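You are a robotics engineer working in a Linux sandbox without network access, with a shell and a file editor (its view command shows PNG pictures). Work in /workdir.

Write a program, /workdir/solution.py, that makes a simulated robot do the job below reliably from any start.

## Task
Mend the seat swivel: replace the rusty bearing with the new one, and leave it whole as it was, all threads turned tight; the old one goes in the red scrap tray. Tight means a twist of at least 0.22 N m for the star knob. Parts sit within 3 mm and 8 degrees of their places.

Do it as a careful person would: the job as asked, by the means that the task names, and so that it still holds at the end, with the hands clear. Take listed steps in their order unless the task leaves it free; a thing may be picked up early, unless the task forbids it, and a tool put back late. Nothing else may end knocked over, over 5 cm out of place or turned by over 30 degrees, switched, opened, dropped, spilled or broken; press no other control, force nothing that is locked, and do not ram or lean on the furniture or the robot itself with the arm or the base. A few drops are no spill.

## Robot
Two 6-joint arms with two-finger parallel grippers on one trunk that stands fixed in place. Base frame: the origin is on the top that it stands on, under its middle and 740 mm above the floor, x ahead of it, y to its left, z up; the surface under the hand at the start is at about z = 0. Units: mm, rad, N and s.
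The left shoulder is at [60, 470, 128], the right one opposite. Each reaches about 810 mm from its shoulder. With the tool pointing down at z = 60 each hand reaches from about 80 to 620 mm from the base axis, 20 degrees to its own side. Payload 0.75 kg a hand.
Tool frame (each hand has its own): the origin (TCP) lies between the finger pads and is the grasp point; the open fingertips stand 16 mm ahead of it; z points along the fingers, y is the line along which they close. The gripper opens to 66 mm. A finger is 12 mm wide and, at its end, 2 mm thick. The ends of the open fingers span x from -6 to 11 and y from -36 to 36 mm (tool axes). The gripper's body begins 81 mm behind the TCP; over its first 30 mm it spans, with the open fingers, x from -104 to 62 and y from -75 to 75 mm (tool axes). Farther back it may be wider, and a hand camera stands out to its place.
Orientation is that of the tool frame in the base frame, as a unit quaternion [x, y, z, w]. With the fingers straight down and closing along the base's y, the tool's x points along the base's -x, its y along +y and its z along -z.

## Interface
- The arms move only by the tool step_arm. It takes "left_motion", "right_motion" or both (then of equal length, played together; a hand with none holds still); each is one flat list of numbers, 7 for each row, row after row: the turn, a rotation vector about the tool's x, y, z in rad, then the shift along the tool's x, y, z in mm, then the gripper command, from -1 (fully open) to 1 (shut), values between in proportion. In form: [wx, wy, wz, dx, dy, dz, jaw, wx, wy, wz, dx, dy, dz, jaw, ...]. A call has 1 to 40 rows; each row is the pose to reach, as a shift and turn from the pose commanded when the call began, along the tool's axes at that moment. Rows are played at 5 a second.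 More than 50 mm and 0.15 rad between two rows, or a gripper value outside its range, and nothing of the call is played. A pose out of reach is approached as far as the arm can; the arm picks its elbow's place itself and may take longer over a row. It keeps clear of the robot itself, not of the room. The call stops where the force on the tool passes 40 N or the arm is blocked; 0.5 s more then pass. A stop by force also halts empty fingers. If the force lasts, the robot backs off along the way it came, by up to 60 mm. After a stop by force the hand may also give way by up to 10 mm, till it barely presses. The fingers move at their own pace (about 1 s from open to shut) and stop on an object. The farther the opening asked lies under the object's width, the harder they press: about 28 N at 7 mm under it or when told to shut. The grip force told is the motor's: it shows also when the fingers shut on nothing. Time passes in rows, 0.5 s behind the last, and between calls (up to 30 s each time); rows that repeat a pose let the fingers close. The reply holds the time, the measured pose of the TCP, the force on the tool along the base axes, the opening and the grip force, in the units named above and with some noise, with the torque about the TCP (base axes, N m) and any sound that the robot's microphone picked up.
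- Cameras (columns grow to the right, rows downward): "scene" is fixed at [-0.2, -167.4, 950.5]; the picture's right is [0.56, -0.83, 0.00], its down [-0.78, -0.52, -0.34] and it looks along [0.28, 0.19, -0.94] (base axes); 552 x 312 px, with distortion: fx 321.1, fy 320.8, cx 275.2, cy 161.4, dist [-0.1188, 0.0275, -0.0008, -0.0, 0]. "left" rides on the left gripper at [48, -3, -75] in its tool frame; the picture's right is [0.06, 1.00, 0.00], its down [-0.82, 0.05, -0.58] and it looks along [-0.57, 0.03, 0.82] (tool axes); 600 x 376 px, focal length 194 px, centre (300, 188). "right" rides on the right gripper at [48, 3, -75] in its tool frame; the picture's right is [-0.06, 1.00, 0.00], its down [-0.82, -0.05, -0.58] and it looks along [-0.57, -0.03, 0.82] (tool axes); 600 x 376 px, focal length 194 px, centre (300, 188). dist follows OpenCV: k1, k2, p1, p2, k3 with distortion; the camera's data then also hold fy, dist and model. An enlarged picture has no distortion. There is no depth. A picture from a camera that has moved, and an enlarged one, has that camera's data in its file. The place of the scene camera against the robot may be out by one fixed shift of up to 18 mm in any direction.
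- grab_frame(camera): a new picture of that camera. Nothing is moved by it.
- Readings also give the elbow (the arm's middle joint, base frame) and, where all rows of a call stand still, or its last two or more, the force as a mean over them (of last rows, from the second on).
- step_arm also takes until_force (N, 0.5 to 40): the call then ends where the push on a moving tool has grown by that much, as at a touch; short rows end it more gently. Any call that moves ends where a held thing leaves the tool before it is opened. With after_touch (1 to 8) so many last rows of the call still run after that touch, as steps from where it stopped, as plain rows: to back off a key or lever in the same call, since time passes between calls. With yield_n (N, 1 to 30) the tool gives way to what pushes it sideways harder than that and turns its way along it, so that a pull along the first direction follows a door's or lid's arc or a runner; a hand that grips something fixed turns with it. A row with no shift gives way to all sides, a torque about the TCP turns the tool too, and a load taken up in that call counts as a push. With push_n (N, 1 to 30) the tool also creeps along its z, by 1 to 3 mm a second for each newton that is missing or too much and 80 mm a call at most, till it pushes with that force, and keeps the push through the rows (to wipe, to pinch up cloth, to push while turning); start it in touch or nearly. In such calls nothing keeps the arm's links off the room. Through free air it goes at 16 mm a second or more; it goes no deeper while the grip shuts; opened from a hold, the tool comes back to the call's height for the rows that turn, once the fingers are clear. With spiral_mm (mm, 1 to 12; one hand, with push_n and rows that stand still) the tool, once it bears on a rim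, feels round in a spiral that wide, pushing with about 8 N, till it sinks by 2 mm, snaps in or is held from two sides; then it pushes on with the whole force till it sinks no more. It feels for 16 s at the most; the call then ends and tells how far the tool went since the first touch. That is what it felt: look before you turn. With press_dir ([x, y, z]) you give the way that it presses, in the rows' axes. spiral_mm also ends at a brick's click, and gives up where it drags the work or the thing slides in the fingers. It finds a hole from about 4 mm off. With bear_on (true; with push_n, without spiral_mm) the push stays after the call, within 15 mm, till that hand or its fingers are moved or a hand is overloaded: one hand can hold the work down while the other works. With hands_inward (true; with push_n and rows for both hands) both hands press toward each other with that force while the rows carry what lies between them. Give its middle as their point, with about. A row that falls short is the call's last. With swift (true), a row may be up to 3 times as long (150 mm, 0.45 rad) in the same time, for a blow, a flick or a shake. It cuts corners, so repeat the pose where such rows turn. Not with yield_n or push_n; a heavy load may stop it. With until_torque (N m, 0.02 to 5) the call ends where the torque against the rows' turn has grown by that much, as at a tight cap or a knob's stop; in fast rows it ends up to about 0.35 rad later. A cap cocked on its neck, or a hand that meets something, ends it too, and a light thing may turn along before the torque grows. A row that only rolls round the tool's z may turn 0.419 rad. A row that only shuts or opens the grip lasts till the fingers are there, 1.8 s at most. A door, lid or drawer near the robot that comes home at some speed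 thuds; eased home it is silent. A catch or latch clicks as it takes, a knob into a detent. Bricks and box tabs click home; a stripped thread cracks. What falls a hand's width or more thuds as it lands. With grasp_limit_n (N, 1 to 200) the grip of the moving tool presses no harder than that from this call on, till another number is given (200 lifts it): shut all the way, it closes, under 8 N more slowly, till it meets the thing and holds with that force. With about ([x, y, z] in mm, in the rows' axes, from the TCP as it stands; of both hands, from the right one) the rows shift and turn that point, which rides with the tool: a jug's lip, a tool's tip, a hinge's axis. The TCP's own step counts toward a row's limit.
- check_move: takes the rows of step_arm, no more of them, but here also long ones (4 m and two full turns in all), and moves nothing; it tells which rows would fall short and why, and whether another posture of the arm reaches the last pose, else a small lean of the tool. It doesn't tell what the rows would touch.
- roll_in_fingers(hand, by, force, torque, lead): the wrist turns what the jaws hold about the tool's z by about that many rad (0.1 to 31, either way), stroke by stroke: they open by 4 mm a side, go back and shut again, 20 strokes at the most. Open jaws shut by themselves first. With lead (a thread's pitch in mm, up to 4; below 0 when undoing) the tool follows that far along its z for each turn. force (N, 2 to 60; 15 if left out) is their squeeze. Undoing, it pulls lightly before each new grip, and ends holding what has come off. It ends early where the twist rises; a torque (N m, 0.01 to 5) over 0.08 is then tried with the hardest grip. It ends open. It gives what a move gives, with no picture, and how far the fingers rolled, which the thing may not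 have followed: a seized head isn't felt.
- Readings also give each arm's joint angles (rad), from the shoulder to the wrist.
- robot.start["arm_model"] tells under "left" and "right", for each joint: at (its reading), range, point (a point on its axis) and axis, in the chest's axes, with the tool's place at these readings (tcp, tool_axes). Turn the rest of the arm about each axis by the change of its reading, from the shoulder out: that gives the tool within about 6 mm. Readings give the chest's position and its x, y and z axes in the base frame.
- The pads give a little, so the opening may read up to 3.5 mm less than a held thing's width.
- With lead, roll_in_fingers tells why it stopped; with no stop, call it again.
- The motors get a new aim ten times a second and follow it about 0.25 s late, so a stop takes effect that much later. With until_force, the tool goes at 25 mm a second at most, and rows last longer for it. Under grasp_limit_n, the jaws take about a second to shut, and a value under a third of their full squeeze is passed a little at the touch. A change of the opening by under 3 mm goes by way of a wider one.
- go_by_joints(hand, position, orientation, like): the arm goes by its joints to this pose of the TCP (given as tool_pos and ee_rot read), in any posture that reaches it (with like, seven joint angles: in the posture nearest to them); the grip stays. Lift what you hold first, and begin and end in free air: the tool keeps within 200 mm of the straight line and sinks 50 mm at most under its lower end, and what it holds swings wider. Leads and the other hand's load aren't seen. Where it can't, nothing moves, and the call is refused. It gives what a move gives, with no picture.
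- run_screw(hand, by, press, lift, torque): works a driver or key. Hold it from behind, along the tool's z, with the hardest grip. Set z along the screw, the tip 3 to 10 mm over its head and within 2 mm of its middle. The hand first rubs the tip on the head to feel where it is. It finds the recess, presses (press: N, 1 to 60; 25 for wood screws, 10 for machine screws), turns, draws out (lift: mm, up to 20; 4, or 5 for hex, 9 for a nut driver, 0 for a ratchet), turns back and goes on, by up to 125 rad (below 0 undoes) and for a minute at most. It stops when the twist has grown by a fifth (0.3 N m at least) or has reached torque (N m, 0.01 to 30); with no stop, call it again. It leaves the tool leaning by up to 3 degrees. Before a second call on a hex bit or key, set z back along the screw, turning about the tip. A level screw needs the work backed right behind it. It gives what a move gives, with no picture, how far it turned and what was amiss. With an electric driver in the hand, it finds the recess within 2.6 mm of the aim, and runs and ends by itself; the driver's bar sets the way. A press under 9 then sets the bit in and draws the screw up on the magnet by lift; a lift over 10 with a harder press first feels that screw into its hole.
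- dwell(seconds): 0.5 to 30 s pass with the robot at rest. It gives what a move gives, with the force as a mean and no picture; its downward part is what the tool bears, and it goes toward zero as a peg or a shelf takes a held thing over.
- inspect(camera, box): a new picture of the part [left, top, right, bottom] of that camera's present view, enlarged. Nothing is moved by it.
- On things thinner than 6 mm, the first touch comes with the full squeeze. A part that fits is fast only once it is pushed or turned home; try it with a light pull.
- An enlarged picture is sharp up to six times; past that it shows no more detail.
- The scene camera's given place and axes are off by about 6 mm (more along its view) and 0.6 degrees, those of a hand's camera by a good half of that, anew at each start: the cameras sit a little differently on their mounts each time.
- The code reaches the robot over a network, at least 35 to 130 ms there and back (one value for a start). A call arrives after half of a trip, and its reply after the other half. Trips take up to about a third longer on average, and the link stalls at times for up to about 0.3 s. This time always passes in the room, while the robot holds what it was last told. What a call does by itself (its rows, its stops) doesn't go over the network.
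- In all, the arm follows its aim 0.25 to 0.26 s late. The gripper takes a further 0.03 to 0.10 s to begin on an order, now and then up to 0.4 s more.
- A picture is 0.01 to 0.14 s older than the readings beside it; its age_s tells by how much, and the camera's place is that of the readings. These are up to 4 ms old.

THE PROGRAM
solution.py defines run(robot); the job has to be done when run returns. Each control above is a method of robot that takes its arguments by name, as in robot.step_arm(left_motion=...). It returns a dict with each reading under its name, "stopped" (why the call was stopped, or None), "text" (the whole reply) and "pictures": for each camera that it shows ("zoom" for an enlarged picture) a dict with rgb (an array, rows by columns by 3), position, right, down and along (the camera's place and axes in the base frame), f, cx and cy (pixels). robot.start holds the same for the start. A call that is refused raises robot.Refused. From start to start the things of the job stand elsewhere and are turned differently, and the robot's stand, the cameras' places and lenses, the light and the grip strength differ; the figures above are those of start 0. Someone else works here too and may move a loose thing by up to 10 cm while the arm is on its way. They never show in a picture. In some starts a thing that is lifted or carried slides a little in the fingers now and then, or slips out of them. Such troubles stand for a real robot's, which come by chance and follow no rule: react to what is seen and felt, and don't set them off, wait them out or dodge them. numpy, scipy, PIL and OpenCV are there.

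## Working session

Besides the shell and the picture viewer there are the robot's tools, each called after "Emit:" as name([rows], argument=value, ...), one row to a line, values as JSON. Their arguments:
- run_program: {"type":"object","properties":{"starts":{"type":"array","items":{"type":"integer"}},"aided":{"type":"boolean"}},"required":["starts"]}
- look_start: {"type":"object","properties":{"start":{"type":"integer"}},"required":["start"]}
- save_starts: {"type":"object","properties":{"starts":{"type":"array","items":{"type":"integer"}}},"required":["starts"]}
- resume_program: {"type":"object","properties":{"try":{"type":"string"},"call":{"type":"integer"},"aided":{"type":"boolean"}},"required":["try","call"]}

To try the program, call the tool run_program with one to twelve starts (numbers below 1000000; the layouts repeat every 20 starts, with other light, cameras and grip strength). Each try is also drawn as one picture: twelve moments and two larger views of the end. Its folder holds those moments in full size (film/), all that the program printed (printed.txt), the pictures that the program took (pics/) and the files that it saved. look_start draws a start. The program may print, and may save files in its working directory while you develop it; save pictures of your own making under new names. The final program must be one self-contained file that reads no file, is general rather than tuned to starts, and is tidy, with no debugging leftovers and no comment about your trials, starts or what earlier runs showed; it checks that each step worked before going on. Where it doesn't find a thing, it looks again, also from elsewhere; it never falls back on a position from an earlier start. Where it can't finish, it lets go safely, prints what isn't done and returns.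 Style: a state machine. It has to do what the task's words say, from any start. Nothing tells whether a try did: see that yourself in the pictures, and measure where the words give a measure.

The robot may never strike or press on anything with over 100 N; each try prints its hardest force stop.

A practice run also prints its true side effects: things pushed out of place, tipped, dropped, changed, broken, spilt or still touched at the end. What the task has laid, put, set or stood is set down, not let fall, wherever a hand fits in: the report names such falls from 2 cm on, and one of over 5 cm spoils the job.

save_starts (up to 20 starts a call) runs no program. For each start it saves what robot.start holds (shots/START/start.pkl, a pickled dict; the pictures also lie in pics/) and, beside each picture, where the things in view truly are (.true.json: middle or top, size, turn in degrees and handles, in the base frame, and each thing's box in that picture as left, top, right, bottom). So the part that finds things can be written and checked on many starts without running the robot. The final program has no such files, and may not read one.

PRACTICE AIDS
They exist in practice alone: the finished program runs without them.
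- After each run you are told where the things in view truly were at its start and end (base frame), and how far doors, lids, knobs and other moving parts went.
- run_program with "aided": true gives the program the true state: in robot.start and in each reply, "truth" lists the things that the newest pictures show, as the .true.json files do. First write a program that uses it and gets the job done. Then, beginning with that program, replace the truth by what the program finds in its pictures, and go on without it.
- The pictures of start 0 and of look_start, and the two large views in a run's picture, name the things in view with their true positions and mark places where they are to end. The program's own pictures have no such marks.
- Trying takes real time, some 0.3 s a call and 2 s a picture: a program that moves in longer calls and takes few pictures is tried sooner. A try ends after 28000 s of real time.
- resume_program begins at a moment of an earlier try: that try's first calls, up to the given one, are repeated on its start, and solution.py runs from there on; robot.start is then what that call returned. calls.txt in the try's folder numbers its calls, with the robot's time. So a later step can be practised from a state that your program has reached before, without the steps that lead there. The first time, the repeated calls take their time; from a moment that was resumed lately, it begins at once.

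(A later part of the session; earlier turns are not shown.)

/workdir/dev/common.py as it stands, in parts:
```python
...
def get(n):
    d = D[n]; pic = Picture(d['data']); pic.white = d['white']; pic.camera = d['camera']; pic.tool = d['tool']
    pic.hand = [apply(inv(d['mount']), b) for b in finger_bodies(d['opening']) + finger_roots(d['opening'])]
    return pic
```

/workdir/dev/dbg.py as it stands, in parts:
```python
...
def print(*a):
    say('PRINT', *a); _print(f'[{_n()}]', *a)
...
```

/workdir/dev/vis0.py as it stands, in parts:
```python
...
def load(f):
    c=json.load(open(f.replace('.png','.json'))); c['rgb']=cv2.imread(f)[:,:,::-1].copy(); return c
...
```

```bash
cd /workdir && sed -n 310,600p src/f_job.py; cat dev/build.py; ls dev runs
```

```text
        return self.approach

    def approach(self):
        """Bring the open hand over the part in two steps, looking at it after each."""
        arm, part = self.arm, self.part
        arm.set_jaw(open_for(part))
        mounted = part in self.stack
        tool = part.frame @ self.grip
        for gap in (max(self.clear_height(arm) - tool[2, 3], 30.0) if mounted else 75.0, 20.0):
            expected = part.frame
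            self.travel(arm, lifted(expected @ self.grip, gap))
            if mounted:
                if not self.sight(arm) or not self.check(arm, part, expected, 5, part.period / 2):
                    raise Trouble(f"the {part.name} is not to be seen on the post")
                if part is self.knob:
                    return self.wind
            else:
                if not self.spot(arm, part):
                    self.seek(part)
                    return self.choose
                if apart(part.frame, expected) > 25:
                    return self.choose
        return self.grasp

    def grasp(self):
        """Come down on the part and shut the fingers."""
        arm, part = self.arm, self.part
        arm.settle(part.frame @ self.grip, 0.8, 1.3)
        arm.set_jaw(0.0)
        say('shut', part.name, arm.opening, (inv(arm.tool) @ part.frame @ self.grip)[:3, 3])  # dev
        if not self.gripping():
            raise Trouble(f"the fingers have missed the {part.name}")
        self.held = inv(arm.tool) @ part.frame
        if part in self.stack:
            self.jog_stand(0.5)
            if part is self.knob:
                return self.screw if self.bound == "post" else self.unscrew
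        return self.lift

    def wind(self):
        """Turn the open hand back to where a stroke begins, with the fingers square to the knob's lobes."""
        arm, knob = self.arm, self.knob
        self.strokes += 1
        if self.strokes > 16:
            raise Trouble("the star knob turns without end")
        way = 1 if self.bound == "post" else -1
        roll = -way * ROLL - arm.rolled
        arm.roll(roll + way * (way * (yaw_of(arm.tool) + np.pi - roll - yaw_of(knob.frame)) % knob.period))
        if not self.sight(arm) or not self.check(arm, knob, knob.frame, 4, 0.2):
            raise Trouble("the star knob is not to be seen on the post")
        heading = yaw_of(arm.tool) + np.pi
        heading += wrap(yaw_of(knob.frame) - heading, knob.period)
        self.grip = inv(knob.frame) @ grip_pose(arm, knob, knob.frame, heading - arm.heading(knob.frame[:3, 3]), 0.0)
        say('knob', (inv(self.stand) @ knob.frame)[:3, 3], np.degrees(yaw_of(knob.frame)))  # dev
        return self.grasp

    def comes_off(self):
        """Pull lightly at the held knob; True if it rises."""
        arm = self.arm
        command, z = arm.command, arm.tool[2, 3]
        for _ in range(4):
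            arm.glide(lifted(arm.command, 4.0))
            say('  pull', round(arm.tool[2, 3] - z, 1), round(arm.push, 1))  # dev
            if arm.tool[2, 3] > z + 3:
                return True
            if arm.push < -8:
                break
        arm.glide(command, 5.0)
        return False

    def unscrew(self):
        """One stroke anticlockwise."""
        arm = self.arm
        self.tight = False
        if self.strokes == 1:
            arm.roll(-0.24, 0.06)
        angle = -ROLL - arm.rolled
        arm.roll(angle, sink=PITCH * angle / (2 * np.pi))
        if self.comes_off():
            return self.lift
        self.let_go()
        return self.wind

    def lift(self):
        """Lift the part straight off the post or the table."""
        arm, part = self.arm, self.part
        mounted = part in self.stack
        if mounted:
            self.stack.remove(part)
        self.askew, self.strokes, self.fumbles, arm.load = False, 0, 0, part.load
        arm.carried = [apply(self.held, body) for body in part.bodies]
        arm.rise(self.clear_height(arm) if mounted else arm.tool[2, 3] + 25)
        self.check_load()
        return self.carry

    def carry(self):
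        """Take the part over to where it is bound."""
        arm, part = self.arm, self.part
        strain, self.goal = self.aim(arm, self.held)
        say('aim', part.name, self.bound, round(strain, 1), self.goal[:3, 3])  # dev
        if strain >= 100:
            if self.bound == "table":
                raise Trouble(f"there is no room for the {part.name}")
            self.bound = "table"
            return self.carry
        gap = POST_TOP + 14 - part.seat if self.bound == "post" else 90.0
        self.travel(arm, lifted(self.goal, gap) @ inv(self.held))
        self.check_load()
        if self.bound == "post":
            return self.line_up
        if self.bound == "tray":
            if not self.spot(arm, self.tray):
                self.seek(self.tray)
                return self.carry
            if apart(self.tray.frame, self.goal) > 10:
                return self.carry
        return self.lay

    def lay(self):
        """Set the part down on the table or in the tray, and see that it lies there."""
        arm, part = self.arm, self.part
        tool = self.goal @ inv(self.held)
        z = tool[2, 3]
        arm.go(lifted(tool, 20.0), 12.0)
        arm.lower(tool, [z], z - 12)
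        if not self.gripping() or arm.tool[2, 3] > z + 8:
            raise Trouble(f"the {part.name} does not get down")
        arm.ease()
        self.let_go()
        arm.rise(arm.tool[2, 3] + 50)
        if not self.spot(arm, part):
            raise Trouble(f"the {part.name} does not lie where it was put")
        if part is self.old:
            self.scrapped = (np.abs(apply(inv(self.tray.frame), part.frame[:3, 3])[:2]) < [45, 35]).all()
        return self.choose

    def line_up(self):
        """Bring the part's bore exactly over the post."""
        arm, part = self.arm, self.part
        if part is self.knob:
            arm.roll(-ROLL - arm.rolled)
            self.goal = pose(rot_z(yaw_of(arm.tool @ self.held)), self.goal[:3, 3])
        for _ in range(4):
            if not self.sight(arm):
                raise Trouble("the stand is not where it was")
            above = lifted(self.goal, POST_TOP + 5 - part.seat) @ inv(self.held)
            if apart(above, arm.tool) < 0.8 and abs((above - arm.tool)[2, 3]) < 3:
                break
            arm.settle(above, 0.5, 2.0)
            self.check_load()
        return self.insert

    def insert(self):
        """Lower the part down the post to its seat, or the knob onto the start of the thread."""
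        arm, part = self.arm, self.part
        line = self.goal @ inv(self.held)
        entry = line[2, 3] + part.entry - part.seat
        rest = THREAD_START if part is self.knob else part.seat
        depth = line[2, 3] + rest - part.seat
        self.jog_stand(0.5)
        arm.lower(line, [entry, depth], depth - 7, entry - 2)
        if abs(arm.tool[2, 3] - depth) > 1.2:
            self.check_load()
        part.frame = level(arm.tool @ self.held)
        say('inserted', part.name, 'over rest', round(part.frame[2, 3] - rest, 1), (arm.tool - line)[:2, 3])  # dev
        if not self.gripping() or part.frame[2, 3] > rest + 1.8:
            raise Trouble(f"the {part.name} does not go down the post")
        self.stack.append(part)
        if part is self.knob:
            return self.screw
        arm.ease()
        self.let_go()
        arm.rise(arm.tool[2, 3] + 25)
        if not self.sight(arm) or not self.check(arm, part, self.goal, 4) or abs(part.frame[2, 3] - part.seat) > 2.5:
            raise Trouble(f"the {part.name} does not sit in its place")
        say('seated', part.name, (inv(self.stand) @ part.frame)[:3, 3], np.degrees(yaw_of(inv(self.stand) @ part.frame)))  # dev
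        return self.choose

    def screw(self):
        """One stroke clockwise, slowly near the end; near the start a pull tells whether the thread has caught."""
        arm, knob = self.arm, self.knob
        z = knob.frame[2, 3]
        starting, ending = z > THREAD_START - 1.0, z < knob.seat + 2.8
        if starting and self.strokes:
            arm.glide(lifted(arm.command, -4.0))
        angle = ROLL - arm.rolled
        if arm.roll(angle, 0.07 if ending else 0.25, PITCH * angle / (2 * np.pi), until_torque=0.15):
            if ending:
                return self.tighten
            self.askew = True
            raise Trouble("the star knob jams")
        say('stroke', round(arm.tool[2, 3], 1), round(arm.push, 1), round(arm.twist, 2))  # dev
        if starting:
            arm.ease()
            if self.comes_off():
                self.stack.remove(knob)
                raise Trouble("the thread has not caught")
        self.let_go()
        return self.wind

    def tighten(self):
        """Turn on in small steps until the twist is well over what counts as tight."""
        arm = self.arm
        for _ in range(30):
            say('  tighten', round(arm.rolled, 3), round(arm.twist, 3), round(rotvec(inv(arm.read) @ arm.command)[2], 3))  # dev
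            if arm.twist >= TIGHT or arm.rolled > ROLL + 0.1:
                break
            arm.roll(0.03)
        self.tight = arm.twist >= TIGHT
        self.let_go()
        return self.choose if self.tight else self.wind

    def review(self):
        """Look the finished swivel over."""
        arm = self.arm
        arm.rise(self.clear_height(arm))
        self.view_post(arm)
        self.sight(arm)
        for part in (self.knob, self.spider):
            if not self.check(arm, part, part.frame, 4) or abs(part.frame[2, 3] - part.seat) > 2.5:
                raise Trouble(f"the {part.name} does not sit in its place")
            say('final', part.name, (inv(self.stand) @ part.frame)[:3, 3], np.degrees(yaw_of(inv(self.stand) @ part.frame)))  # dev
        return self.finish

    def finish(self):
        """Take the hands away and tell how the job stands."""
        for arm in self.arms:
            if not arm.parked and self.stand is not None:
                self.park(arm)
        print("Not done: " + "; ".join(self.left_to_do()) if self.left_to_do() else "The swivel is mended.")

    def recover(self):
        """After a setback: try again with what is still in the fingers, or else get the hand clear."""
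        arm, part = self.arm, self.part
        if self.stand is None:
            return self.survey
        if part is None:
            return self.choose
        if self.held is not None and self.gripping() and part not in self.stack:
            self.fumbles += 1
            if self.fumbles > 2:
                self.bound = "table"
            arm.rise(self.clear_height(arm) if apart(arm.tool, self.stand) < 160 else 50 + arm.hang())
            return self.carry
        if self.held is not None:
            self.let_go()
        arm.set_jaw(open_for(part))
        arm.rise(self.clear_height(arm))
        return self.take_stock

    def take_stock(self):
        """See where the stand is, and whether the part last handled is on the post."""
        arm, part = self.arm, self.part
        if part in self.stack:
            self.stack.remove(part)
        self.view_post(arm)
        if not self.sight(arm):
            self.relocate_stand(arm)
            self.view_post(arm)
            self.sight(arm)
        last = part.frame
        for z in np.arange(part.seat + 3, part.entry + 5, 9.0):
            if self.check(arm, part, pose(last[:3, :3], self.stand[:3, 3] + z * UP), 6, part.period / 2):
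                if apart(part.frame, self.stand) < 5:
                    self.stack.append(part)
                    self.askew |= part is not self.knob and part.frame[2, 3] > part.seat + 2.5
                    return self.choose
        self.askew, part.frame = False, pose(last[:3, :3], last[:3, 3] * [1, 1, 0])
        self.seek(part)
        return self.choose

    def after(self, trouble):
        """The state that follows a setback."""
        print(f"Setback: {trouble}")
        self.setbacks += 1
        if self.setbacks > MOST_SETBACKS + 1:
            return None
        return self.recover if self.setbacks <= MOST_SETBACKS else self.finish


def run(robot):
    job = Job(robot)
    state = job.survey
    while state is not None:
        enter(job, state)  # dev
        try:
            state = state()
        except (Trouble, robot.Refused) as trouble:
            state = job.after(trouble)
"""build.py final | dev [stop=N] [resume=RUN:CALL] [extra=FILE]"""
import sys, glob, pickle, base64, zlib
src = ''.join(open(f).read() for f in sorted(glob.glob('/workdir/src/*.py')))
opt = dict(a.split('=') for a in sys.argv[2:])
if sys.argv[1] == 'final':
    src = ''.join(l for l in src.splitlines(True) if not l.rstrip().endswith('# dev'))
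else:
    src += open('/workdir/dev/dbg.py').read()
    if 'stop' in opt: src += f"STOP_AFTER = {opt['stop']}\n"
    if 'resume' in opt:
        r, n = opt['resume'].split(':')
        blob = pickle.load(open(glob.glob(f'/workdir/runs/{r}*/log.pkl')[0], 'rb'))['snap'][int(n)]
        src += f"import base64, zlib\nSNAP = ({n}, zlib.decompress(base64.b64decode({base64.b64encode(zlib.compress(blob))!r})))\n"
    if 'extra' in opt: src += open(opt['extra']).read()
open(opt.get('out', '/workdir/solution.py'), 'w').write(src)
print(len(src.splitlines()), 'lines')
dev:
P1.pkl
an1.py
base.py
build.py
bundle.py
common.py
creep.py
dbg.py
dims1.py
dims2.py
dims3.py
e1.py
e2.py
e3.py
e4.py
e5.py
e6.py
e7.py
geo1.py
geo2.py
geo3.py
geo4.py
geo5.py
geo6.py
jt.py
jt2.py
kin.py
lg.py
mkset.py
mont.py
pic.py
replay.py
set005.pkl
src_old
t1.py
t2.py
t3.py
vis0.py

runs:
002_start0
003_start0
004_start0
005_start0
006_start0
007_start0
007_start20
008_start0
008_start20
008_start40
009_start0
009_start4
009_start8
010_start0
010_start4
010_start8
011_start1
011_start10
011_start11
011_start13
011_start17
011_start2
011_start3
011_start5
011_start6
011_start7
011_start8
011_start9
```

View /workdir/start0/pics/000_scene.png

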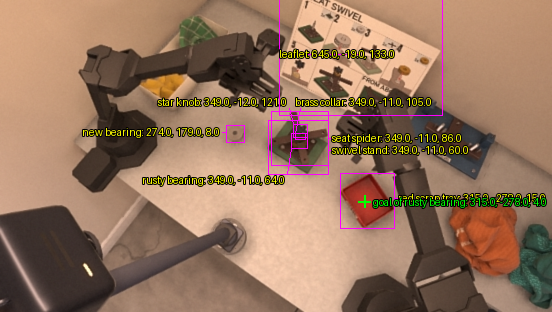

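```bash
cd /workdir && cat dev/dbg.py dev/replay.py dev/common.py dev/pic.py; python - <<'E'
import json,glob
for s in range(20):
    t=json.load(open(glob.glob(f'shots/{s}/pics/*scene.true.json')[0]))
    th=t['things'] if isinstance(t,dict) and 'things' in t else t
    if s==0: print(json.dumps(th)[:1500])
    print(s,[(x['name'][:9],[round(v) for v in (x.get('middle') or x.get('top'))][:2],x.get('turn')) for x in th if x['name'][:3] in('new','red','swi','sea')])
E
```

```text
# ---- development harness
import pickle as _pk, os as _os, time as _time, traceback as _tb, sys as _sys, types as _types, io as _io
np.set_printoptions(precision=2, suppress=True, linewidth=200)
_LOG = []; _SNAP = {}; _TXT = []; _OUT = ['.']; _N = [0]; _BASE = [0]
_mod = _types.ModuleType('devmod'); _sys.modules['devmod'] = _mod
for _k, _v in list(globals().items()):
    if isinstance(_v, type) and _v.__module__ == Job.__module__ and _k != 'Job':
        _v.__module__ = 'devmod'; setattr(_mod, _k, _v)
Job.__module__ = 'devmod'; _mod.Job = Job
def _n(): return len(_LOG) + _BASE[0]
def say(*a):
    _TXT.append(' '.join([f'[{_n()}]'] + [str(x) for x in a]))
def show(name, pic, fit, *extra):
    _N[0] += 1
    im = (np.clip(pic.rgb / 255, 0, 1) ** .7 * 255).astype(np.uint8)[:, :, ::-1].copy()
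    if len(fit.marks):
        for q, h in zip(*fit.marks[:2]): cv2.circle(im, tuple(int(v) for v in np.round(q)), 1, (0, 255, 255) if h else (0, 0, 255), -1)
    cv2.putText(im, f'c{_n()} {name} {fit.found}/{fit.sought}', (4, 370), 0, .5, (255, 255, 0), 1)
    cv2.imwrite(f'{_OUT[0]}/f{_n():04d}_{_N[0]:03d}_{name.replace(" ", "_")}.jpg', im, [cv2.IMWRITE_JPEG_QUALITY, 85])
    say('  see', name, f'{fit.found}/{fit.sought}={fit.share:.2f}', *extra)
class _P(_pk.Pickler):
    def persistent_id(s, o): return 'robot' if isinstance(o, _Rec) else 'view' if isinstance(o, np.ndarray) and o.ndim == 3 and o.shape[0] > 300 else None
def enter(job, state):
    say('STATE', state.__name__, job.part.name if job.part else '', job.bound, job.arm.side if job.arm else '', 't', _TIME[0])
    b = _io.BytesIO(); _P(b).dump((job, state.__name__)); _SNAP[_n()] = b.getvalue()
    if job.setbacks > STOP_AFTER: raise _End()
_TIME = [0]
def _pack(r):
    r = dict(r)
    r['pictures'] = {k: {**p, 'rgb': cv2.imencode('.png', np.asarray(p['rgb']))[1]} for k, p in (r.get('pictures') or {}).items()}
    return r
def _unpack(r):
    r = dict(r)
    r['pictures'] = {k: {**p, 'rgb': cv2.imdecode(p['rgb'], 1)} for k, p in r['pictures'].items()}
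    return r
class _End(BaseException): pass
_STD = ('stops so far', 'time', 'left_', 'right_', 'chest', 'left joints', 'right joints', 'taken')
class _Rec:
    def __init__(s, robot, past=None):
        s.robot = robot; s.past = past
        s.start = _unpack(past['start']) if past else robot.start
        s.Refused = robot.Refused if robot else type('Refused', (Exception,), {})
        s.first = _pack(s.start)
    def __getattr__(s, name):
        def f(**kw):
            if s.robot is None:
                n = _n() - s.past['base']
                if n >= len(s.past['log']): raise _End()
                nm, _, r = s.past['log'][n]
                if nm != name: say('REPLAY DIVERGES', nm, name); raise _End()
                _LOG.append((nm, kw, r)); r = _unpack(r)
            else:
                try: r = getattr(s.robot, name)(**kw)
                except s.Refused as e: say('REFUSED', name, e); raise
                _LOG.append((name, kw, _pack(r)))
            _TIME[0] = r.get('time', _TIME[0])
            extra = [l for l in r['text'].split('\n') if l and not l.startswith(_STD) and 'times; it has' not in l]
            if extra or r['stopped']: say('  >>', name, {k: v for k, v in kw.items() if 'motion' not in k}, r['stopped'], '|', ' | '.join(extra))
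            return r
        return f
_print = print
def print(*a):
    say('PRINT', *a); _print(f'[{_n()}]', *a)
def _load(blob, rec):
    u = _pk.Unpickler(_io.BytesIO(blob)); u.persistent_load = lambda k: rec if k == 'robot' else None
    return u.load()
def _go_on(job, state, robot):
    while state is not None:
        enter(job, state)
        try: state = state()
        except (Trouble, robot.Refused) as trouble: state = job.after(trouble)
_run = run
def run(robot, past=None, at=None):
    rec = _Rec(robot, past); t0 = _time.time()
    try:
        if SNAP is not None or at is not None:
            _BASE[0], blob = (at, past['snap'][at]) if at is not None else SNAP
            job, name = _load(blob, rec); job.setbacks = 0
            _go_on(job, HOOK(job, name), rec)
        else: _run(rec)
    except _End: say('END')
    except Exception: print(_tb.format_exc(), 'CRASH')
    print('real', round(_time.time() - t0), 'cpu', round(_time.process_time()), 'sim', _TIME[0], 'pics', sum(1 for l in _LOG if l[2]['pictures']))
    open(_OUT[0] + '/say.txt', 'w').write('\n'.join(_TXT) + '\n')
    if robot is not None: _pk.dump({'start': rec.first, 'log': _LOG, 'snap': _SNAP, 'base': _BASE[0]}, open('log.pkl', 'wb'))
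def HOOK(job, name): return getattr(job, name)
SNAP = None
STOP_AFTER = 99
"""replay.py RUN [CALL]: run the current sources against a recorded try."""
import sys, glob, pickle, os, shutil
src = ''.join(open(f).read() for f in sorted(glob.glob('/workdir/src/*.py'))) + open('/workdir/dev/dbg.py').read()
open('/tmp/replay_src.py', 'w').write(src)
exec(compile(src, '/tmp/replay_src.py', 'exec'))
past = pickle.load(open(glob.glob(f'/workdir/runs/{sys.argv[1]}*/log.pkl')[0], 'rb'))
_OUT[0] = '/workdir/v/replay'; shutil.rmtree(_OUT[0], True); os.makedirs(_OUT[0])
run(None, past, int(sys.argv[2]) if len(sys.argv) > 2 else None)
import sys, glob, pickle, json, time, os
for f in sorted(glob.glob('/workdir/src/[a-e]_*.py')): exec(compile(open(f).read(), f, 'exec'))
np.set_printoptions(precision=2, suppress=True, linewidth=200)
def draw(pic, fit=None, text='', gamma=.7):
    im = (np.clip(pic.rgb / 255, 0, 1) ** gamma * 255).astype(np.uint8)[:, :, ::-1].copy()
    if fit is not None and len(fit.marks):
        for q, h in zip(*fit.marks[:2]): cv2.circle(im, tuple(np.round(q).astype(int)), 1, (0, 255, 255) if h else (0, 0, 255), -1)
    cv2.putText(im, text, (4, 370), 0, .5, (255, 255, 0), 1)
    return im
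def sheet(ims, cols, out):
    ims = list(ims) + [ims[0] * 0] * (-len(ims) % cols)
    cv2.imwrite(out, np.vstack([np.hstack(ims[i:i + cols]) for i in range(0, len(ims), cols)]))
def load005():
    global stand, D
    stand, D = pickle.load(open('/workdir/dev/set005.pkl', 'rb'))
def get(n):
    d = D[n]; pic = Picture(d['data']); pic.white = d['white']; pic.camera = d['camera']; pic.tool = d['tool']
    pic.hand = [apply(inv(d['mount']), b) for b in finger_bodies(d['opening']) + finger_roots(d['opening'])]
    return pic
"""pic.py RUN cols n...: montage of the raw pictures of these calls"""
import sys, pickle, glob, cv2, numpy as np
ims=[]; cols=int(sys.argv[1]); run=None
for a in sys.argv[2:]:
    if ':' in a:
        run, a = a.split(':'); P = pickle.load(open(f'/workdir/runs/{run}/log.pkl','rb'))
    r = P['log'][int(a)-1-P['base']][2]
    for p in r['pictures'].values():
        im = cv2.imdecode(p['rgb'],1)[:,:,::-1]; im=(255*(im/255.)**.75).astype(np.uint8).copy()
        im = cv2.resize(im,(600,376)); cv2.putText(im,f'{run}:{a}',(4,14),0,.5,(0,255,255),1); ims.append(im)
ims += [ims[0]*0]*(-len(ims)%cols)
cv2.imwrite('/workdir/v/m.png', np.vstack([np.hstack(ims[i:i+cols]) for i in range(0,len(ims),cols)]))
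[{"name": "new bearing", "centre": [274.0, 179.0, 8.0], "size": [52.0, 52.0, 16.0], "yaw": -180.0, "tilt": 0, "foot_top_z": [0.0, 16.0], "box": [226, 125, 244, 142]}, {"name": "seat spider", "centre": [349.0, -11.0, 86.0], "size": [136.0, 136.0, 28.0], "yaw": -90.0, "tilt": 0, "foot_top_z": [72.0, 100.0], "box": [271, 111, 328, 165]}, {"name": "brass collar", "centre": [349.0, -11.0, 105.0], "size": [30.0, 30.0, 9.0], "yaw": -90.0, "tilt": 0, "foot_top_z": [101.0, 110.0], "box": [295, 133, 305, 139]}, {"name": "star knob", "centre": [349.0, -12.0, 121.0], "size": [39.0, 41.0, 24.0], "yaw": -90.0, "tilt": 0, "foot_top_z": [109.0, 133.0], "box": [293, 124, 307, 137]}, {"name": "rusty bearing", "centre": [349.0, -11.0, 64.0], "size": [52.0, 52.0, 16.0], "yaw": -90.0, "tilt": 0, "foot_top_z": [56.0, 72.0], "box": [291, 133, 307, 148]}, {"name": "scrap", "top": [315.0, -278.0, 4.0], "size": [124.0, 104.0], "yaw": -117.0}, {"name": "red scrap tray", "centre": [315.0, -278.0, 15.0], "size": [130.0, 110.0, 30.0], "yaw": -117.0, "tilt": 0, "foot_top_z": [0.0, 30.0], "box": [340, 173, 394, 228]}, {"name": "swivel stand", "centre": [349.0, -11.0, 60.0], "size": [150.0, 120.0, 121.0], "yaw": -90.0, "tilt": 0, "foot_top_z": [0.0, 121.0], "box": [268, 120, 328, 174]}, {"name": "leaflet", "centre": [645.0, -19.0, 133.0], "size": [420.0, 193.0, 265.0], "yaw": -88.0, "tilt": 0, "foot_top_z": [0.0, 265.0], "box": [279, -12, 442, 115]}]Traceback (most recent call last):
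  File "<stdin>", line 6, in <module>
TypeError: 'NoneType' object is not iterable
```

```bash
cd /workdir && cut -c1-170 runs/011_start2/say.txt | grep -v "lower\|fit " | head -150
```

```text
[0] STATE survey  None  t 0
[1]   see fingers 292/296=0.99 [-2.12  2.29  1.21]
[2]   see find stand 112/141=0.79
[3]   see fingers 271/280=0.97 [ 4.03 -0.59 -5.66]
[4]   see find stand 101/131=0.77
[4] sight left innov [ 1.2  -0.74  1.73] [ 2.61 -8.11  8.36] left [ 0.38 -5.11  1.72] J6 -1.07
[4] sight right innov [-1.05  1.9  -1.75] [-9.1   7.57  7.75] left [1.82 3.75 3.1 ] J6 0.87
[4] stand [342.18  -6.7   -0.  ] -2.8530179698849043
[4] STATE find_things  None  t 0
[6]   see scrap tray 219/255=0.86 tint [0.97 0.09] off [0.3  1.06 0.38] [ 1.55 -0.45 -0.61]
[8]   see new bearing 255/281=0.91 tint [ 0.   -0.01] off [ 1.24 -0.8   9.47] [0.94 1.05 0.  ]
[13]   see spider 303/322=0.94 tint [0.16 0.07] off [-2.57 -2.07  3.67] [-0.18  0.8  -0.24]
[14]   see stand 202/212=0.95
[14] sight right innov [-1.21  0.12  0.09] [ 5.02  5.91 -3.05] left [-0.02  0.12 -0.03] J6 -0.04
[14] STATE choose  None right t 10.3
[14] plan star knob table strain 11.1 right [0. 0.]
[14] STATE approach star knob table right t 10.3
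[17]   see stand 210/222=0.95
[17] sight right innov [ 1.25 -1.35 -0.01] [-3.22 -2.64 -1.24] left [-1.51 -1.05 -0.13] J6 -0.22
[18]   see star knob 257/270=0.95 tint [ 0.   -0.05] off [0.62 0.59 1.15] [ -0.02   0.87 -17.87]
[18] STATE wind star knob table right t 15.8
[21]   see stand 262/268=0.98
[21] sight right innov [ 0.85 -1.04  0.02] [-1.56 -1.94 -0.98] left [-0.36 -0.09 -0.02] J6 2.59
[22]   see star knob 276/282=0.98 tint [ 0.02 -0.06] off [-0.58  0.42  0.19] [-0.45 -0.15  0.03]
[22] knob [  0.19   1.17 110.84] -20.69401116406387
[22] STATE grasp star knob table right t 19.7
[25] settle 2 [-0.19  0.06 -0.32] [0.59 0.24 0.16] push 7.3
[26] shut star knob 37.7 [-0.92  0.2  -3.73]
[26] STATE unscrew star knob table right t 26.5
[30]   pull -0.0 -15.2
[32] STATE wind star knob table right t 35.3
[35]   see stand 211/215=0.98
[35] sight right innov [ 0.14 -0.15 -0.05] [ 0.14 -0.61  0.03] left [-0.13 -0.11 -0.03] J6 2.21
[36]   see star knob 273/288=0.95 tint [-0.01 -0.06] off [-0.52 -1.78 -0.67] [-0.48 -0.41 -0.38]
[36] knob [ -0.45   0.73 111.1 ] -71.04300595481578
[36] STATE grasp star knob table right t 39.0
[39] settle 3 [-0.16  0.16 -0.05] [-0.59 -0.21 -1.02] push 14.5
[40] shut star knob 38.2 [ 0.38 -0.1  -1.23]
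[40] STATE unscrew star knob table right t 46.9
[43]   pull 0.3 -18.0
[45] STATE wind star knob table right t 54.4
[48]   see stand 211/217=0.97
[48] sight right innov [ 0.13 -0.17  0.54] [ 0.17  1.84 -0.09] left [-0.23  0.01 -0.07] J6 2.21
[49]   see star knob 269/288=0.93 tint [-0.03 -0.08] off [ 0.78 -1.7   0.35] [ 0.28 -0.69 -1.09]
[49] knob [ -0.6    0.55 112.17] -144.45528573982352
[49] STATE grasp star knob table right t 58.4
[51] settle 2 [-0.02  0.03 -0.25] [-0.44 -0.12 -0.99] push 11.8
[52] shut star knob 38.5 [ 0.46 -0.21 -4.99]
[52] STATE unscrew star knob table right t 64.3
[55]   pull 0.1 -13.5
[57] STATE wind star knob table right t 71.7
[60]   see stand 210/213=0.99
[60] sight right innov [-0.04 -0.17  0.23] [-0.6   0.16 -0.23] left [-0.32  0.07 -0.16] J6 2.21
[61]   see star knob 271/286=0.95 tint [-0.02 -0.07] off [0.98 1.4  0.29] [ 0.59 -0.07 -1.78]
[61] knob [ -0.5    0.61 113.56] 143.43883403790116
[61] STATE grasp star knob table right t 75.5
[64] settle 3 [ 0.22 -0.06  0.18] [-0.11  0.41  0.15] push 6.2
[65] shut star knob 38.5 [ 0.07  0.15 -0.35]
[65] STATE unscrew star knob table right t 83.9
[68]   pull -0.0 -14.8
[70] STATE wind star knob table right t 91.4
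[73]   see stand 215/218=0.99
[73] sight right innov [-0.1  -0.12 -0.13] [-0.19  0.05  0.11] left [-0.2   0.14  0.08] J6 2.22
[74]   see star knob 269/287=0.94 tint [-0.03 -0.06] off [-0.58  1.6  -0.35] [ 0.09  0.57 -0.67]
[74] knob [ -0.69   0.58 114.12] 72.414669011035
[74] STATE grasp star knob table right t 95.1
[78] settle 4 [ 0.05 -0.09 -0.03] [0.31 0.81 0.7 ] push 8.1
[79] shut star knob 37.7 [-0.99 -0.24 -0.79]
[79] STATE unscrew star knob table right t 105.2
[82]   pull 0.1 -13.1
[84] STATE wind star knob table right t 112.2
[87]   see stand 211/212=1.00
[87] sight right innov [ 0.12 -0.16 -0.  ] [-0.02  0.07 -0.1 ] left [-0.27 -0.17 -0.09] J6 2.24
[88]   see star knob 268/285=0.94 tint [-0.03 -0.07] off [-1.1  -0.42  0.1 ] [-0.57  0.43 -0.2 ]
[88] knob [ -0.54   0.64 115.16] 0.12156310990849252
[88] STATE grasp star knob table right t 116.0
[89] settle 1 [ 0.25 -0.26  0.11] [ 0.31  0.65 -0.34] push 8.4
[90] shut star knob 38.0 [-0.76 -0.34 -2.54]
[90] STATE unscrew star knob table right t 120.5
[93]   pull -0.0 -20.1
[95] STATE wind star knob table right t 128.1
[98]   see stand 215/219=0.98
[98] sight right innov [ 0.01 -0.06 -0.04] [-0.5   0.1   0.03] left [-0.15 -0.    0.03] J6 2.22
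[99]   see star knob 270/287=0.94 tint [-0.01 -0.07] off [ 0.04 -1.63  0.17] [-0.33 -0.44 -0.  ]
[99] knob [ -0.6    0.52 116.48] -70.9300539065065
[99] STATE grasp star knob table right t 131.8
[102] settle 3 [-0.09 -0.15 -0.05] [-0.18  0.88  1.14] push 11.8
[103] shut star knob 38.2 [-0.61  0.1  -1.15]
[103] STATE unscrew star knob table right t 139.7
[106]   pull 0.1 -19.8
[108] STATE wind star knob table right t 147.1
[111]   see stand 214/220=0.97
[111] sight right innov [-0.04 -0.09  0.63] [-0.74  0.76 -0.01] left [-0.24  0.13 -0.01] J6 2.22
[112]   see star knob 275/286=0.96 tint [-0.03 -0.08] off [ 1.16 -1.59  0.15] [ 0.2  -0.45  0.13]
[112] knob [ -0.73   0.5  117.79] -142.99172239983395
[112] STATE grasp star knob table right t 151.0
[117] settle 5 [-0.12  0.01 -0.06] [-0.23 -0.32 -0.85] push 7.3
[118] shut star knob 39.0 [ 0.47 -0.03 -0.85]
[118] STATE unscrew star knob table right t 163.3
[121]   pull 6.3 -7.8
[121] STATE lift star knob table right t 168.0
[123]   see star knob 179/182=0.98 tint [ 0.01 -0.03] off [-0.26 -0.06 -0.45] [ 0.87  0.04 -1.25]
[123] STATE carry star knob table right t 169.0
[123] aim star knob table 2.4 [ 200. -140.    0.]
[127]   see star knob 180/180=1.00 tint [ 0.03 -0.04] off [0.04 0.06 0.  ] [ 0.   -0.12 -0.06]
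[127] STATE lay star knob table right t 175.4
[133]   eased 3.0 [-0.4 -2.2  5.9] 26.5
[137]   see star knob 205/211=0.97 tint [ 0.   -0.09] off [-0.36 -0.54  1.16] [-0.4   0.39 -0.29]
[137] STATE choose star knob table right t 188.7
[137] plan brass collar table strain 4.3 right [3.81 7.03]
[137] STATE approach brass collar table right t 188.7
[142]   see stand 271/278=0.97
[142] sight right innov [ 0.35 -0.43  0.06] [-1.24 -1.78 -0.58] left [-0.07 -0.12 -0.05] J6 -0.03
[143]   see brass collar 247/249=0.99 tint [0.33 1.41] off [ 0.19  0.31 -0.25] [-0.18  0.19  0.  ]
[145]   see stand 275/281=0.98
[145] sight right innov [ 0.05 -0.09 -0.01] [0.06 0.29 0.16] left [-0.    0.08  0.07] J6 -0.03
[146]   see brass collar 259/261=0.99 tint [0.33 1.41] off [-0.   -0.15 -0.18] [-0.21  0.2   0.  ]
[146] STATE grasp brass collar table right t 197.0
[149] settle 2 [-0.1   0.17 -0.04] [0.03 0.43 0.67] push 4.3
[150] shut brass collar 26.8 [ 0.1  -0.4  -0.34]
[150] STATE lift brass collar table right t 203.8
[153]   see brass collar 180/181=0.99 tint [0.32 1.4 ] off [ 0.03  0.96 -0.13] [-0.53  0.61 -0.  ]
[153] STATE carry brass collar table right t 206.5
[153] aim brass collar table 0.0 [160. -60.   0.]
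[156]   see brass collar 179/179=1.00 tint [0.31 1.31] off [ 0.04  0.11 -0.16] [ 0.11  0.02 -0.  ]
[156] STATE lay brass collar table right t 210.9
[163]   eased -2.1 [-1.9 -5.2  4.9] 19.7
[167]   see brass collar 246/248=0.99 tint [0.24 0.98] off [ 0.08 -0.37  0.57] [-0.3   0.23 -0.  ]
[167] STATE choose brass collar table right t 225.1
[167] plan spider table strain 6.2 right [0. 8.]
[167] STATE approach spider table right t 225.1
[172]   see stand 235/254=0.93
[172] sight right innov [-0.04 -0.19 -0.05] [-0.31  0.22 -0.27] left [-0.02  0.01 -0.02] J6 -0.55
[173]   see spider 511/523=0.98 tint [0.19 0.08] off [ 0.01  0.23 -0.09] [-0.34  0.09  0.21]
[175]   see stand 221/228=0.97
[175] sight right innov [-0.12  0.   -0.05] [-0.1  -0.04  0.32] left [-0.01  0.04  0.07] J6 -0.56
[176]   see spider 504/521=0.97 tint [0.22 0.1 ] off [ 0.07  0.03 -0.07] [-0.33  0.04  0.01]
[176] STATE grasp spider table right t 235.2
[179] settle 2 [-0.18  0.05  0.27] [-0.16  0.23 -1.11] push 4.5
[180] shut spider 39.5 [ 1.53 -0.3  -2.68]
[180] STATE lift spider table right t 243.8
[183]   see spider 391/408=0.96 tint [0.22 0.12] off [-0.23 -0.63  0.03] [-0.39  0.12  0.19]
[183] STATE carry spider table right t 247.1
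[183] aim spider table 220.4 [340. 180.   0.]
[183] PRINT Setback: there is no room for the spider
[183] STATE recover spider table right t 247.1
[183] STATE carry spider table right t 247.1
[183] aim spider table 220.4 [340. 180.   0.]
[183] PRINT Setback: there is no room for the spider
[183] STATE recover spider table right t 247.1
```

```bash
cd /workdir && python - <<'E'
import json,glob
names=set()
for s in range(20):
    allt={}
    for f in glob.glob(f'shots/{s}/pics/*.true.json'):
        t=json.load(open(f))
        th=t['things'] if isinstance(t,dict) and 'things' in t else t
        for x in th: allt[x['name']]=x
    names|=set(allt)
    print(s,[(x['name'][:9],[round(v) for v in x['centre']][:2],int(x['yaw'])) for x in allt.values() if x['name'][:3] in('new','red','swi','lea')])
print(names)
E
python - <<'E'
import cv2,glob,numpy as np
ims=[cv2.imread(glob.glob(f'/workdir/shots/{s}/pics/*scene.png')[0]) for s in (2,5,8,9,11,16)]
ims=[cv2.resize((255*(i/255.)**.8).astype(np.uint8),(690,390)) for i in ims]
cv2.imwrite('/workdir/v/m.png',np.vstack([np.hstack(ims[i:i+2]) for i in (0,2,4)]))
E
```

```text
0 [('new beari', [274, 179], -180), ('red scrap', [315, -278], -117), ('swivel st', [349, -11], -90), ('leaflet', [645, -19], -88)]
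1 [('new beari', [434, 145], -83), ('swivel st', [349, -11], -90), ('red scrap', [368, -249], -93), ('leaflet', [639, 8], -89)]
2 [('new beari', [216, 119], 134), ('swivel st', [349, -11], -90), ('red scrap', [334, -232], -107), ('leaflet', [616, 7], -89)]
3 [('new beari', [429, 223], -4), ('red scrap', [316, -256], -65), ('swivel st', [349, -11], -90), ('leaflet', [631, 23], -88)]
4 [('new beari', [225, 12], 80), ('swivel st', [349, -11], -90), ('red scrap', [387, -242], -64), ('leaflet', [628, -35], -91)]
5 [('new beari', [384, 144], 165), ('red scrap', [325, -257], -110), ('swivel st', [349, -11], -90), ('leaflet', [633, 6], -87)]
6 [('new beari', [363, 293], -117), ('swivel st', [349, -11], -90), ('red scrap', [330, -266], -102), ('leaflet', [617, -23], -87)]
7 [('new beari', [356, 173], -56), ('red scrap', [384, -261], -60), ('swivel st', [349, -11], -90), ('leaflet', [619, -30], -85)]
8 [('new beari', [385, 183], -11), ('swivel st', [349, 39], -90), ('red scrap', [318, -246], -62), ('leaflet', [629, 14], -91)]
9 [('new beari', [239, 138], -140), ('red scrap', [318, -282], -109), ('swivel st', [349, -11], -90), ('leaflet', [624, 12], -92)]
10 [('new beari', [278, 287], 125), ('swivel st', [349, 39], -90), ('red scrap', [317, -230], -79), ('leaflet', [629, 45], -96)]
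11 [('new beari', [246, 164], -126), ('swivel st', [349, -11], -90), ('red scrap', [382, -239], -74), ('leaflet', [622, -9], -91)]
12 [('new beari', [326, 144], -174), ('red scrap', [364, -230], -88), ('swivel st', [349, -11], -90), ('leaflet', [614, -15], -95)]
13 [('new beari', [338, 290], 170), ('swivel st', [349, 39], -90), ('red scrap', [336, -190], -87), ('leaflet', [625, 29], -84)]
14 [('new beari', [309, 146], 9), ('swivel st', [349, -11], -90), ('red scrap', [354, -272], -105), ('leaflet', [623, -42], -96)]
15 [('new beari', [348, 132], -168), ('swivel st', [349, -11], -90), ('red scrap', [317, -261], -96), ('leaflet', [631, 1], -84)]
16 [('new beari', [266, 201], 63), ('red scrap', [384, -204], -103), ('swivel st', [349, 39], -90), ('leaflet', [636, 77], -94)]
17 [('new beari', [380, 110], 98), ('swivel st', [349, -11], -90), ('red scrap', [371, -252], -76), ('leaflet', [637, 17], -94)]
18 [('new beari', [210, 144], -44), ('swivel st', [349, -11], -90), ('red scrap', [316, -258], -108), ('leaflet', [614, -6], -84)]
19 [('new beari', [345, 180], -180), ('red scrap', [343, -190], -60), ('swivel st', [349, 39], -90), ('leaflet', [645, 44], -88)]
{'scrap', 'green cloth', 'rusty bearing', 'swivel stand', 'yellow duster', 'new bearing', 'cloth tub', 'star knob', 'brass collar', 'red scrap tray', 'leaflet', 'seat spider'}
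```

View /workdir/v/m.png

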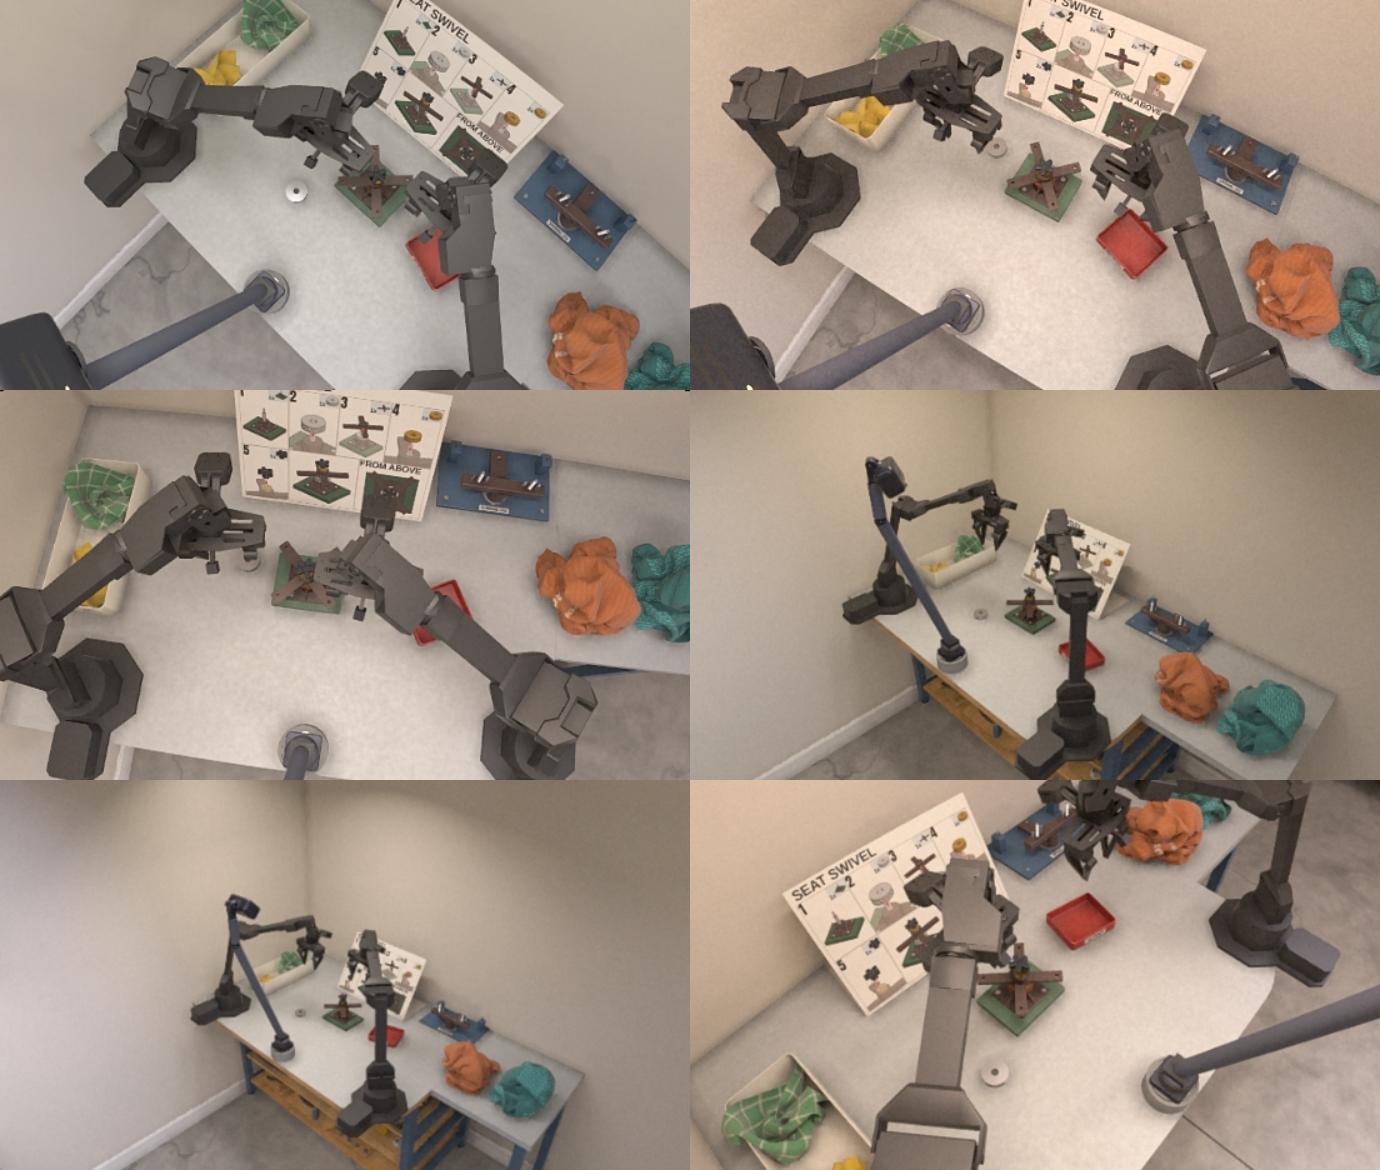

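```bash
cd /workdir && cut -c1-170 runs/011_start11/say.txt | head -30; echo; grep -n "pull" runs/011_start7/say.txt | head -20; sed -n '/^\[1[12][0-9]\]/p' runs/011_start7/say.txt | cut -c1-170 | head -50
```

```text
[0] STATE survey  None  t 0
[1]   see fingers 221/292=0.76 [-0.88  1.54 -0.79]
[2]   see find stand 98/124=0.79
[3]   see fingers 252/291=0.87 [ 2.77 -3.27  1.04]
[4]   see find stand 87/128=0.68
[4] sight left innov [ 1.33  2.82 -1.4 ] [ 12.62 -14.21  13.4 ] left [ 9.81 -9.02  6.47] J6 -1.05
[4] sight right innov [3.75 4.11 1.57] [-7.24 15.07 24.67] left [9.01 1.47 2.47] J6 0.89
[4] stand [359.9 -17.7  -0. ] 1.1098320580164254
[4] STATE find_things  None  t 0
[6]   see scrap tray 123/133=0.92 tint [1.11 0.15] off [-14.37   0.64   6.78] [-0.38 -0.16 -2.13]
[8]   see new bearing 220/231=0.95 tint [ 0.02 -0.01] off [-0.46 -0.7   6.28] [ 1.01 -0.46 -0.  ]
[13]   see spider 166/327=0.51 tint [-0.01  0.18] off [ -6.61  -2.57 -13.79] [0.12 0.06 0.96]
[13] PRINT Setback: the spider is not to be seen
[13] STATE recover  None right t 9.9
[13] STATE choose  None right t 9.9
[13] STATE find_things  None right t 9.9
[14]   see scrap tray 52/123=0.42 tint [0.89 0.16] off [ 1.   -2.65 -0.94] [-1.82  0.11  3.59]
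[16]   see scrap tray 51/119=0.43 tint [0.9  0.16] off [ 1.16 -1.52 -2.1 ] [-1.81  0.1   1.53]
[17]   see scrap tray 81/104=0.78 tint [0.94 0.1 ] off [ -6.5  -10.55   5.25] [ 0.12 -0.07  2.98]
[18]   see new bearing 180/188=0.96 tint [ 0.02 -0.01] off [6.97 2.98 1.43] [ 0.41 -0.31 -0.  ]
[20]   see spider 192/338=0.57 tint [0.16 0.1 ] off [-17.18   9.48  14.02] [0.09 0.91 0.72]
[20] PRINT Setback: the spider is not to be seen
[20] STATE recover  None right t 15.1
[20] STATE choose  None right t 15.1
[20] STATE find_things  None right t 15.1
[21]   see scrap tray 52/122=0.43 tint [0.91 0.16] off [ 2.02  7.04 -8.29] [-1.86 -0.07  0.8 ]
[23]   see scrap tray 50/119=0.42 tint [0.91 0.16] off [ 1.25 -1.48 -2.06] [-1.68  0.11  1.19]
[24]   see scrap tray 79/112=0.71 tint [0.94 0.11] off [ 3.7  -0.32  0.33] [0.15 0.12 0.13]
[25]   see new bearing 181/188=0.96 tint [ 0.02 -0.01] off [ 0.04 -0.21  0.02] [ 0.34 -0.22  0.  ]
[27]   see spider 193/345=0.56 tint [0.14 0.09] off [-18.33   8.42  13.94] [0.56 0.11 0.62]

30:[33]   pull 0.0 -19.6
40:[45]   pull -0.1 -14.5
50:[57]   pull 0.1 -19.2
60:[69]   pull 0.1 -18.4
90:[100]   pull 0.1 -24.3
100:[111]   pull -0.0 -19.2
110:[122]   pull -0.0 -19.2
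120:[135]   pull 1.2 -9.6
130:[149]   pull 1.9 -13.4
[111]   pull -0.0 -19.2
[113] STATE wind star knob table right t 154.0
[116]   see stand 214/218=0.98
[116] sight right innov [-0.05 -0.16  0.02] [ 0.02  0.25 -0.09] left [-0.29  0.1  -0.07] J6 2.23
[117]   see star knob 263/288=0.91 tint [-0.02 -0.08] off [-1.1  -0.65 -0.22] [-0.44 -0.5  -0.18]
[117] knob [ -0.61   0.79 116.14] -71.44705530590889
[117] STATE grasp star knob table right t 157.8
[118] settle 1 [ 0.21 -0.04 -0.08] [-0.33 -0.35  0.97] push 11.9
[119] shut star knob 38.9 [ 0.62 -0.08  0.66]
[119] STATE unscrew star knob table right t 162.2
[122]   pull -0.0 -19.2
[124] STATE wind star knob table right t 169.5
[127]   see stand 212/215=0.99
[127] sight right innov [-0.01  0.01 -0.26] [-0.36 -0.    0.03] left [-0.    0.01  0.02] J6 2.22
[128]   see star knob 256/287=0.89 tint [-0.02 -0.08] off [ 0.77 -1.01 -0.24] [ 0.28 -0.45 -0.71]
[128] knob [ -0.93   0.8  117.07] -143.9591385840504
[128] STATE grasp star knob table right t 173.4
```

```bash
cd /workdir && for r in runs/01[01]_*; do echo -n "$r: "; awk '/\] knob \[/{gsub(/[\[\]]/," "); z=$5} /pull/{printf "%s/%s/%s ", z, $3, $4} /STATE lift star knob table/{exit}' $r/say.txt | rev | cut -c1-90 | rev; echo; done; for r in runs/01[01]_*; do echo -n "$r: "; awk '/inserted star knob/{f=1; printf "ins %s | ", $7} f&&/\] knob \[/{gsub(/[\[\]]/," "); printf "%s ", $5} f&&/pull/{printf "(%s/%s) ", $3, $4}' $r/say.txt | cut -c1-150; echo; done
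```

```text
runs/010_start0: 
runs/010_start4: 
runs/010_start8: 
runs/011_start1: 
runs/011_start10: 
runs/011_start11: 
runs/011_start13: 
runs/011_start17: 
runs/011_start2: 
runs/011_start3: 
runs/011_start5: 
runs/011_start6: 
runs/011_start7: 
runs/011_start8: 
runs/011_start9: 
runs/010_start0: ins 8.4 | (-0.1/-2.1) (-0.1/-6.2) (-0.1/-9.3) 116.46 115.59 114.51 113.6 112.38 111.45 110.52 

runs/010_start4: ins 7.5 | (0.0/-2.1) (-0.1/-6.6) (-0.0/-10.0) 116.56 115.62 114.61 113.91 112.57 111.68 110.77 

runs/010_start8: 
runs/011_start1: ins 0.1 | (0.1/-22.5) 116.58 116.15 114.52 113.44 112.48 111.5 110.37 

runs/011_start10: ins -0.0 | (-0.0/-10.4) 116.46 115.38 114.39 113.5 112.83 111.33 110.16 

runs/011_start11: 
runs/011_start13: ins -0.3 | (0.1/-12.8) 116.39 115.3 114.45 113.4 112.4 111.68 110.17 

runs/011_start17: ins -0.3 | (0.0/-18.9) 116.45 115.09 113.5 113.22 112.47 111.6 110.34 

runs/011_start2: 
runs/011_start3: ins -0.0 | (-0.0/-16.9) 116.46 115.57 114.45 113.46 112.39 111.52 110.47 

runs/011_start5: ins 0.2 | (0.1/-18.2) 117.03 (-0.0/-8.9) 115.43 114.4 113.44 112.35 111.71 110.78 

runs/011_start6: ins -1.0 | 116.57 114.94 114.34 114.28 112.38 111.43 110.3 

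runs/011_start7: 
runs/011_start8: ins -0.4 | (0.1/-17.0) 116.55 115.32 114.81 113.43 112.53 111.62 110.5 

runs/011_start9: bash: rev: command not found
bash: rev: command not found
bash: rev: command not found
bash: rev: command not found
bash: rev: command not found
bash: rev: command not found
bash: rev: command not found
bash: rev: command not found
bash: rev: command not found
bash: rev: command not found
bash: rev: command not found
bash: rev: command not found
bash: rev: command not found
bash: rev: command not found
bash: rev: command not found
bash: rev: command not found
bash: rev: command not found
bash: rev: command not found
bash: rev: command not found
bash: rev: command not found
bash: rev: command not found
bash: rev: command not found
bash: rev: command not found
bash: rev: command not found
bash: rev: command not found
bash: rev: command not found
bash: rev: command not found
bash: rev: command not found
bash: rev: command not found
bash: rev: command not found
```

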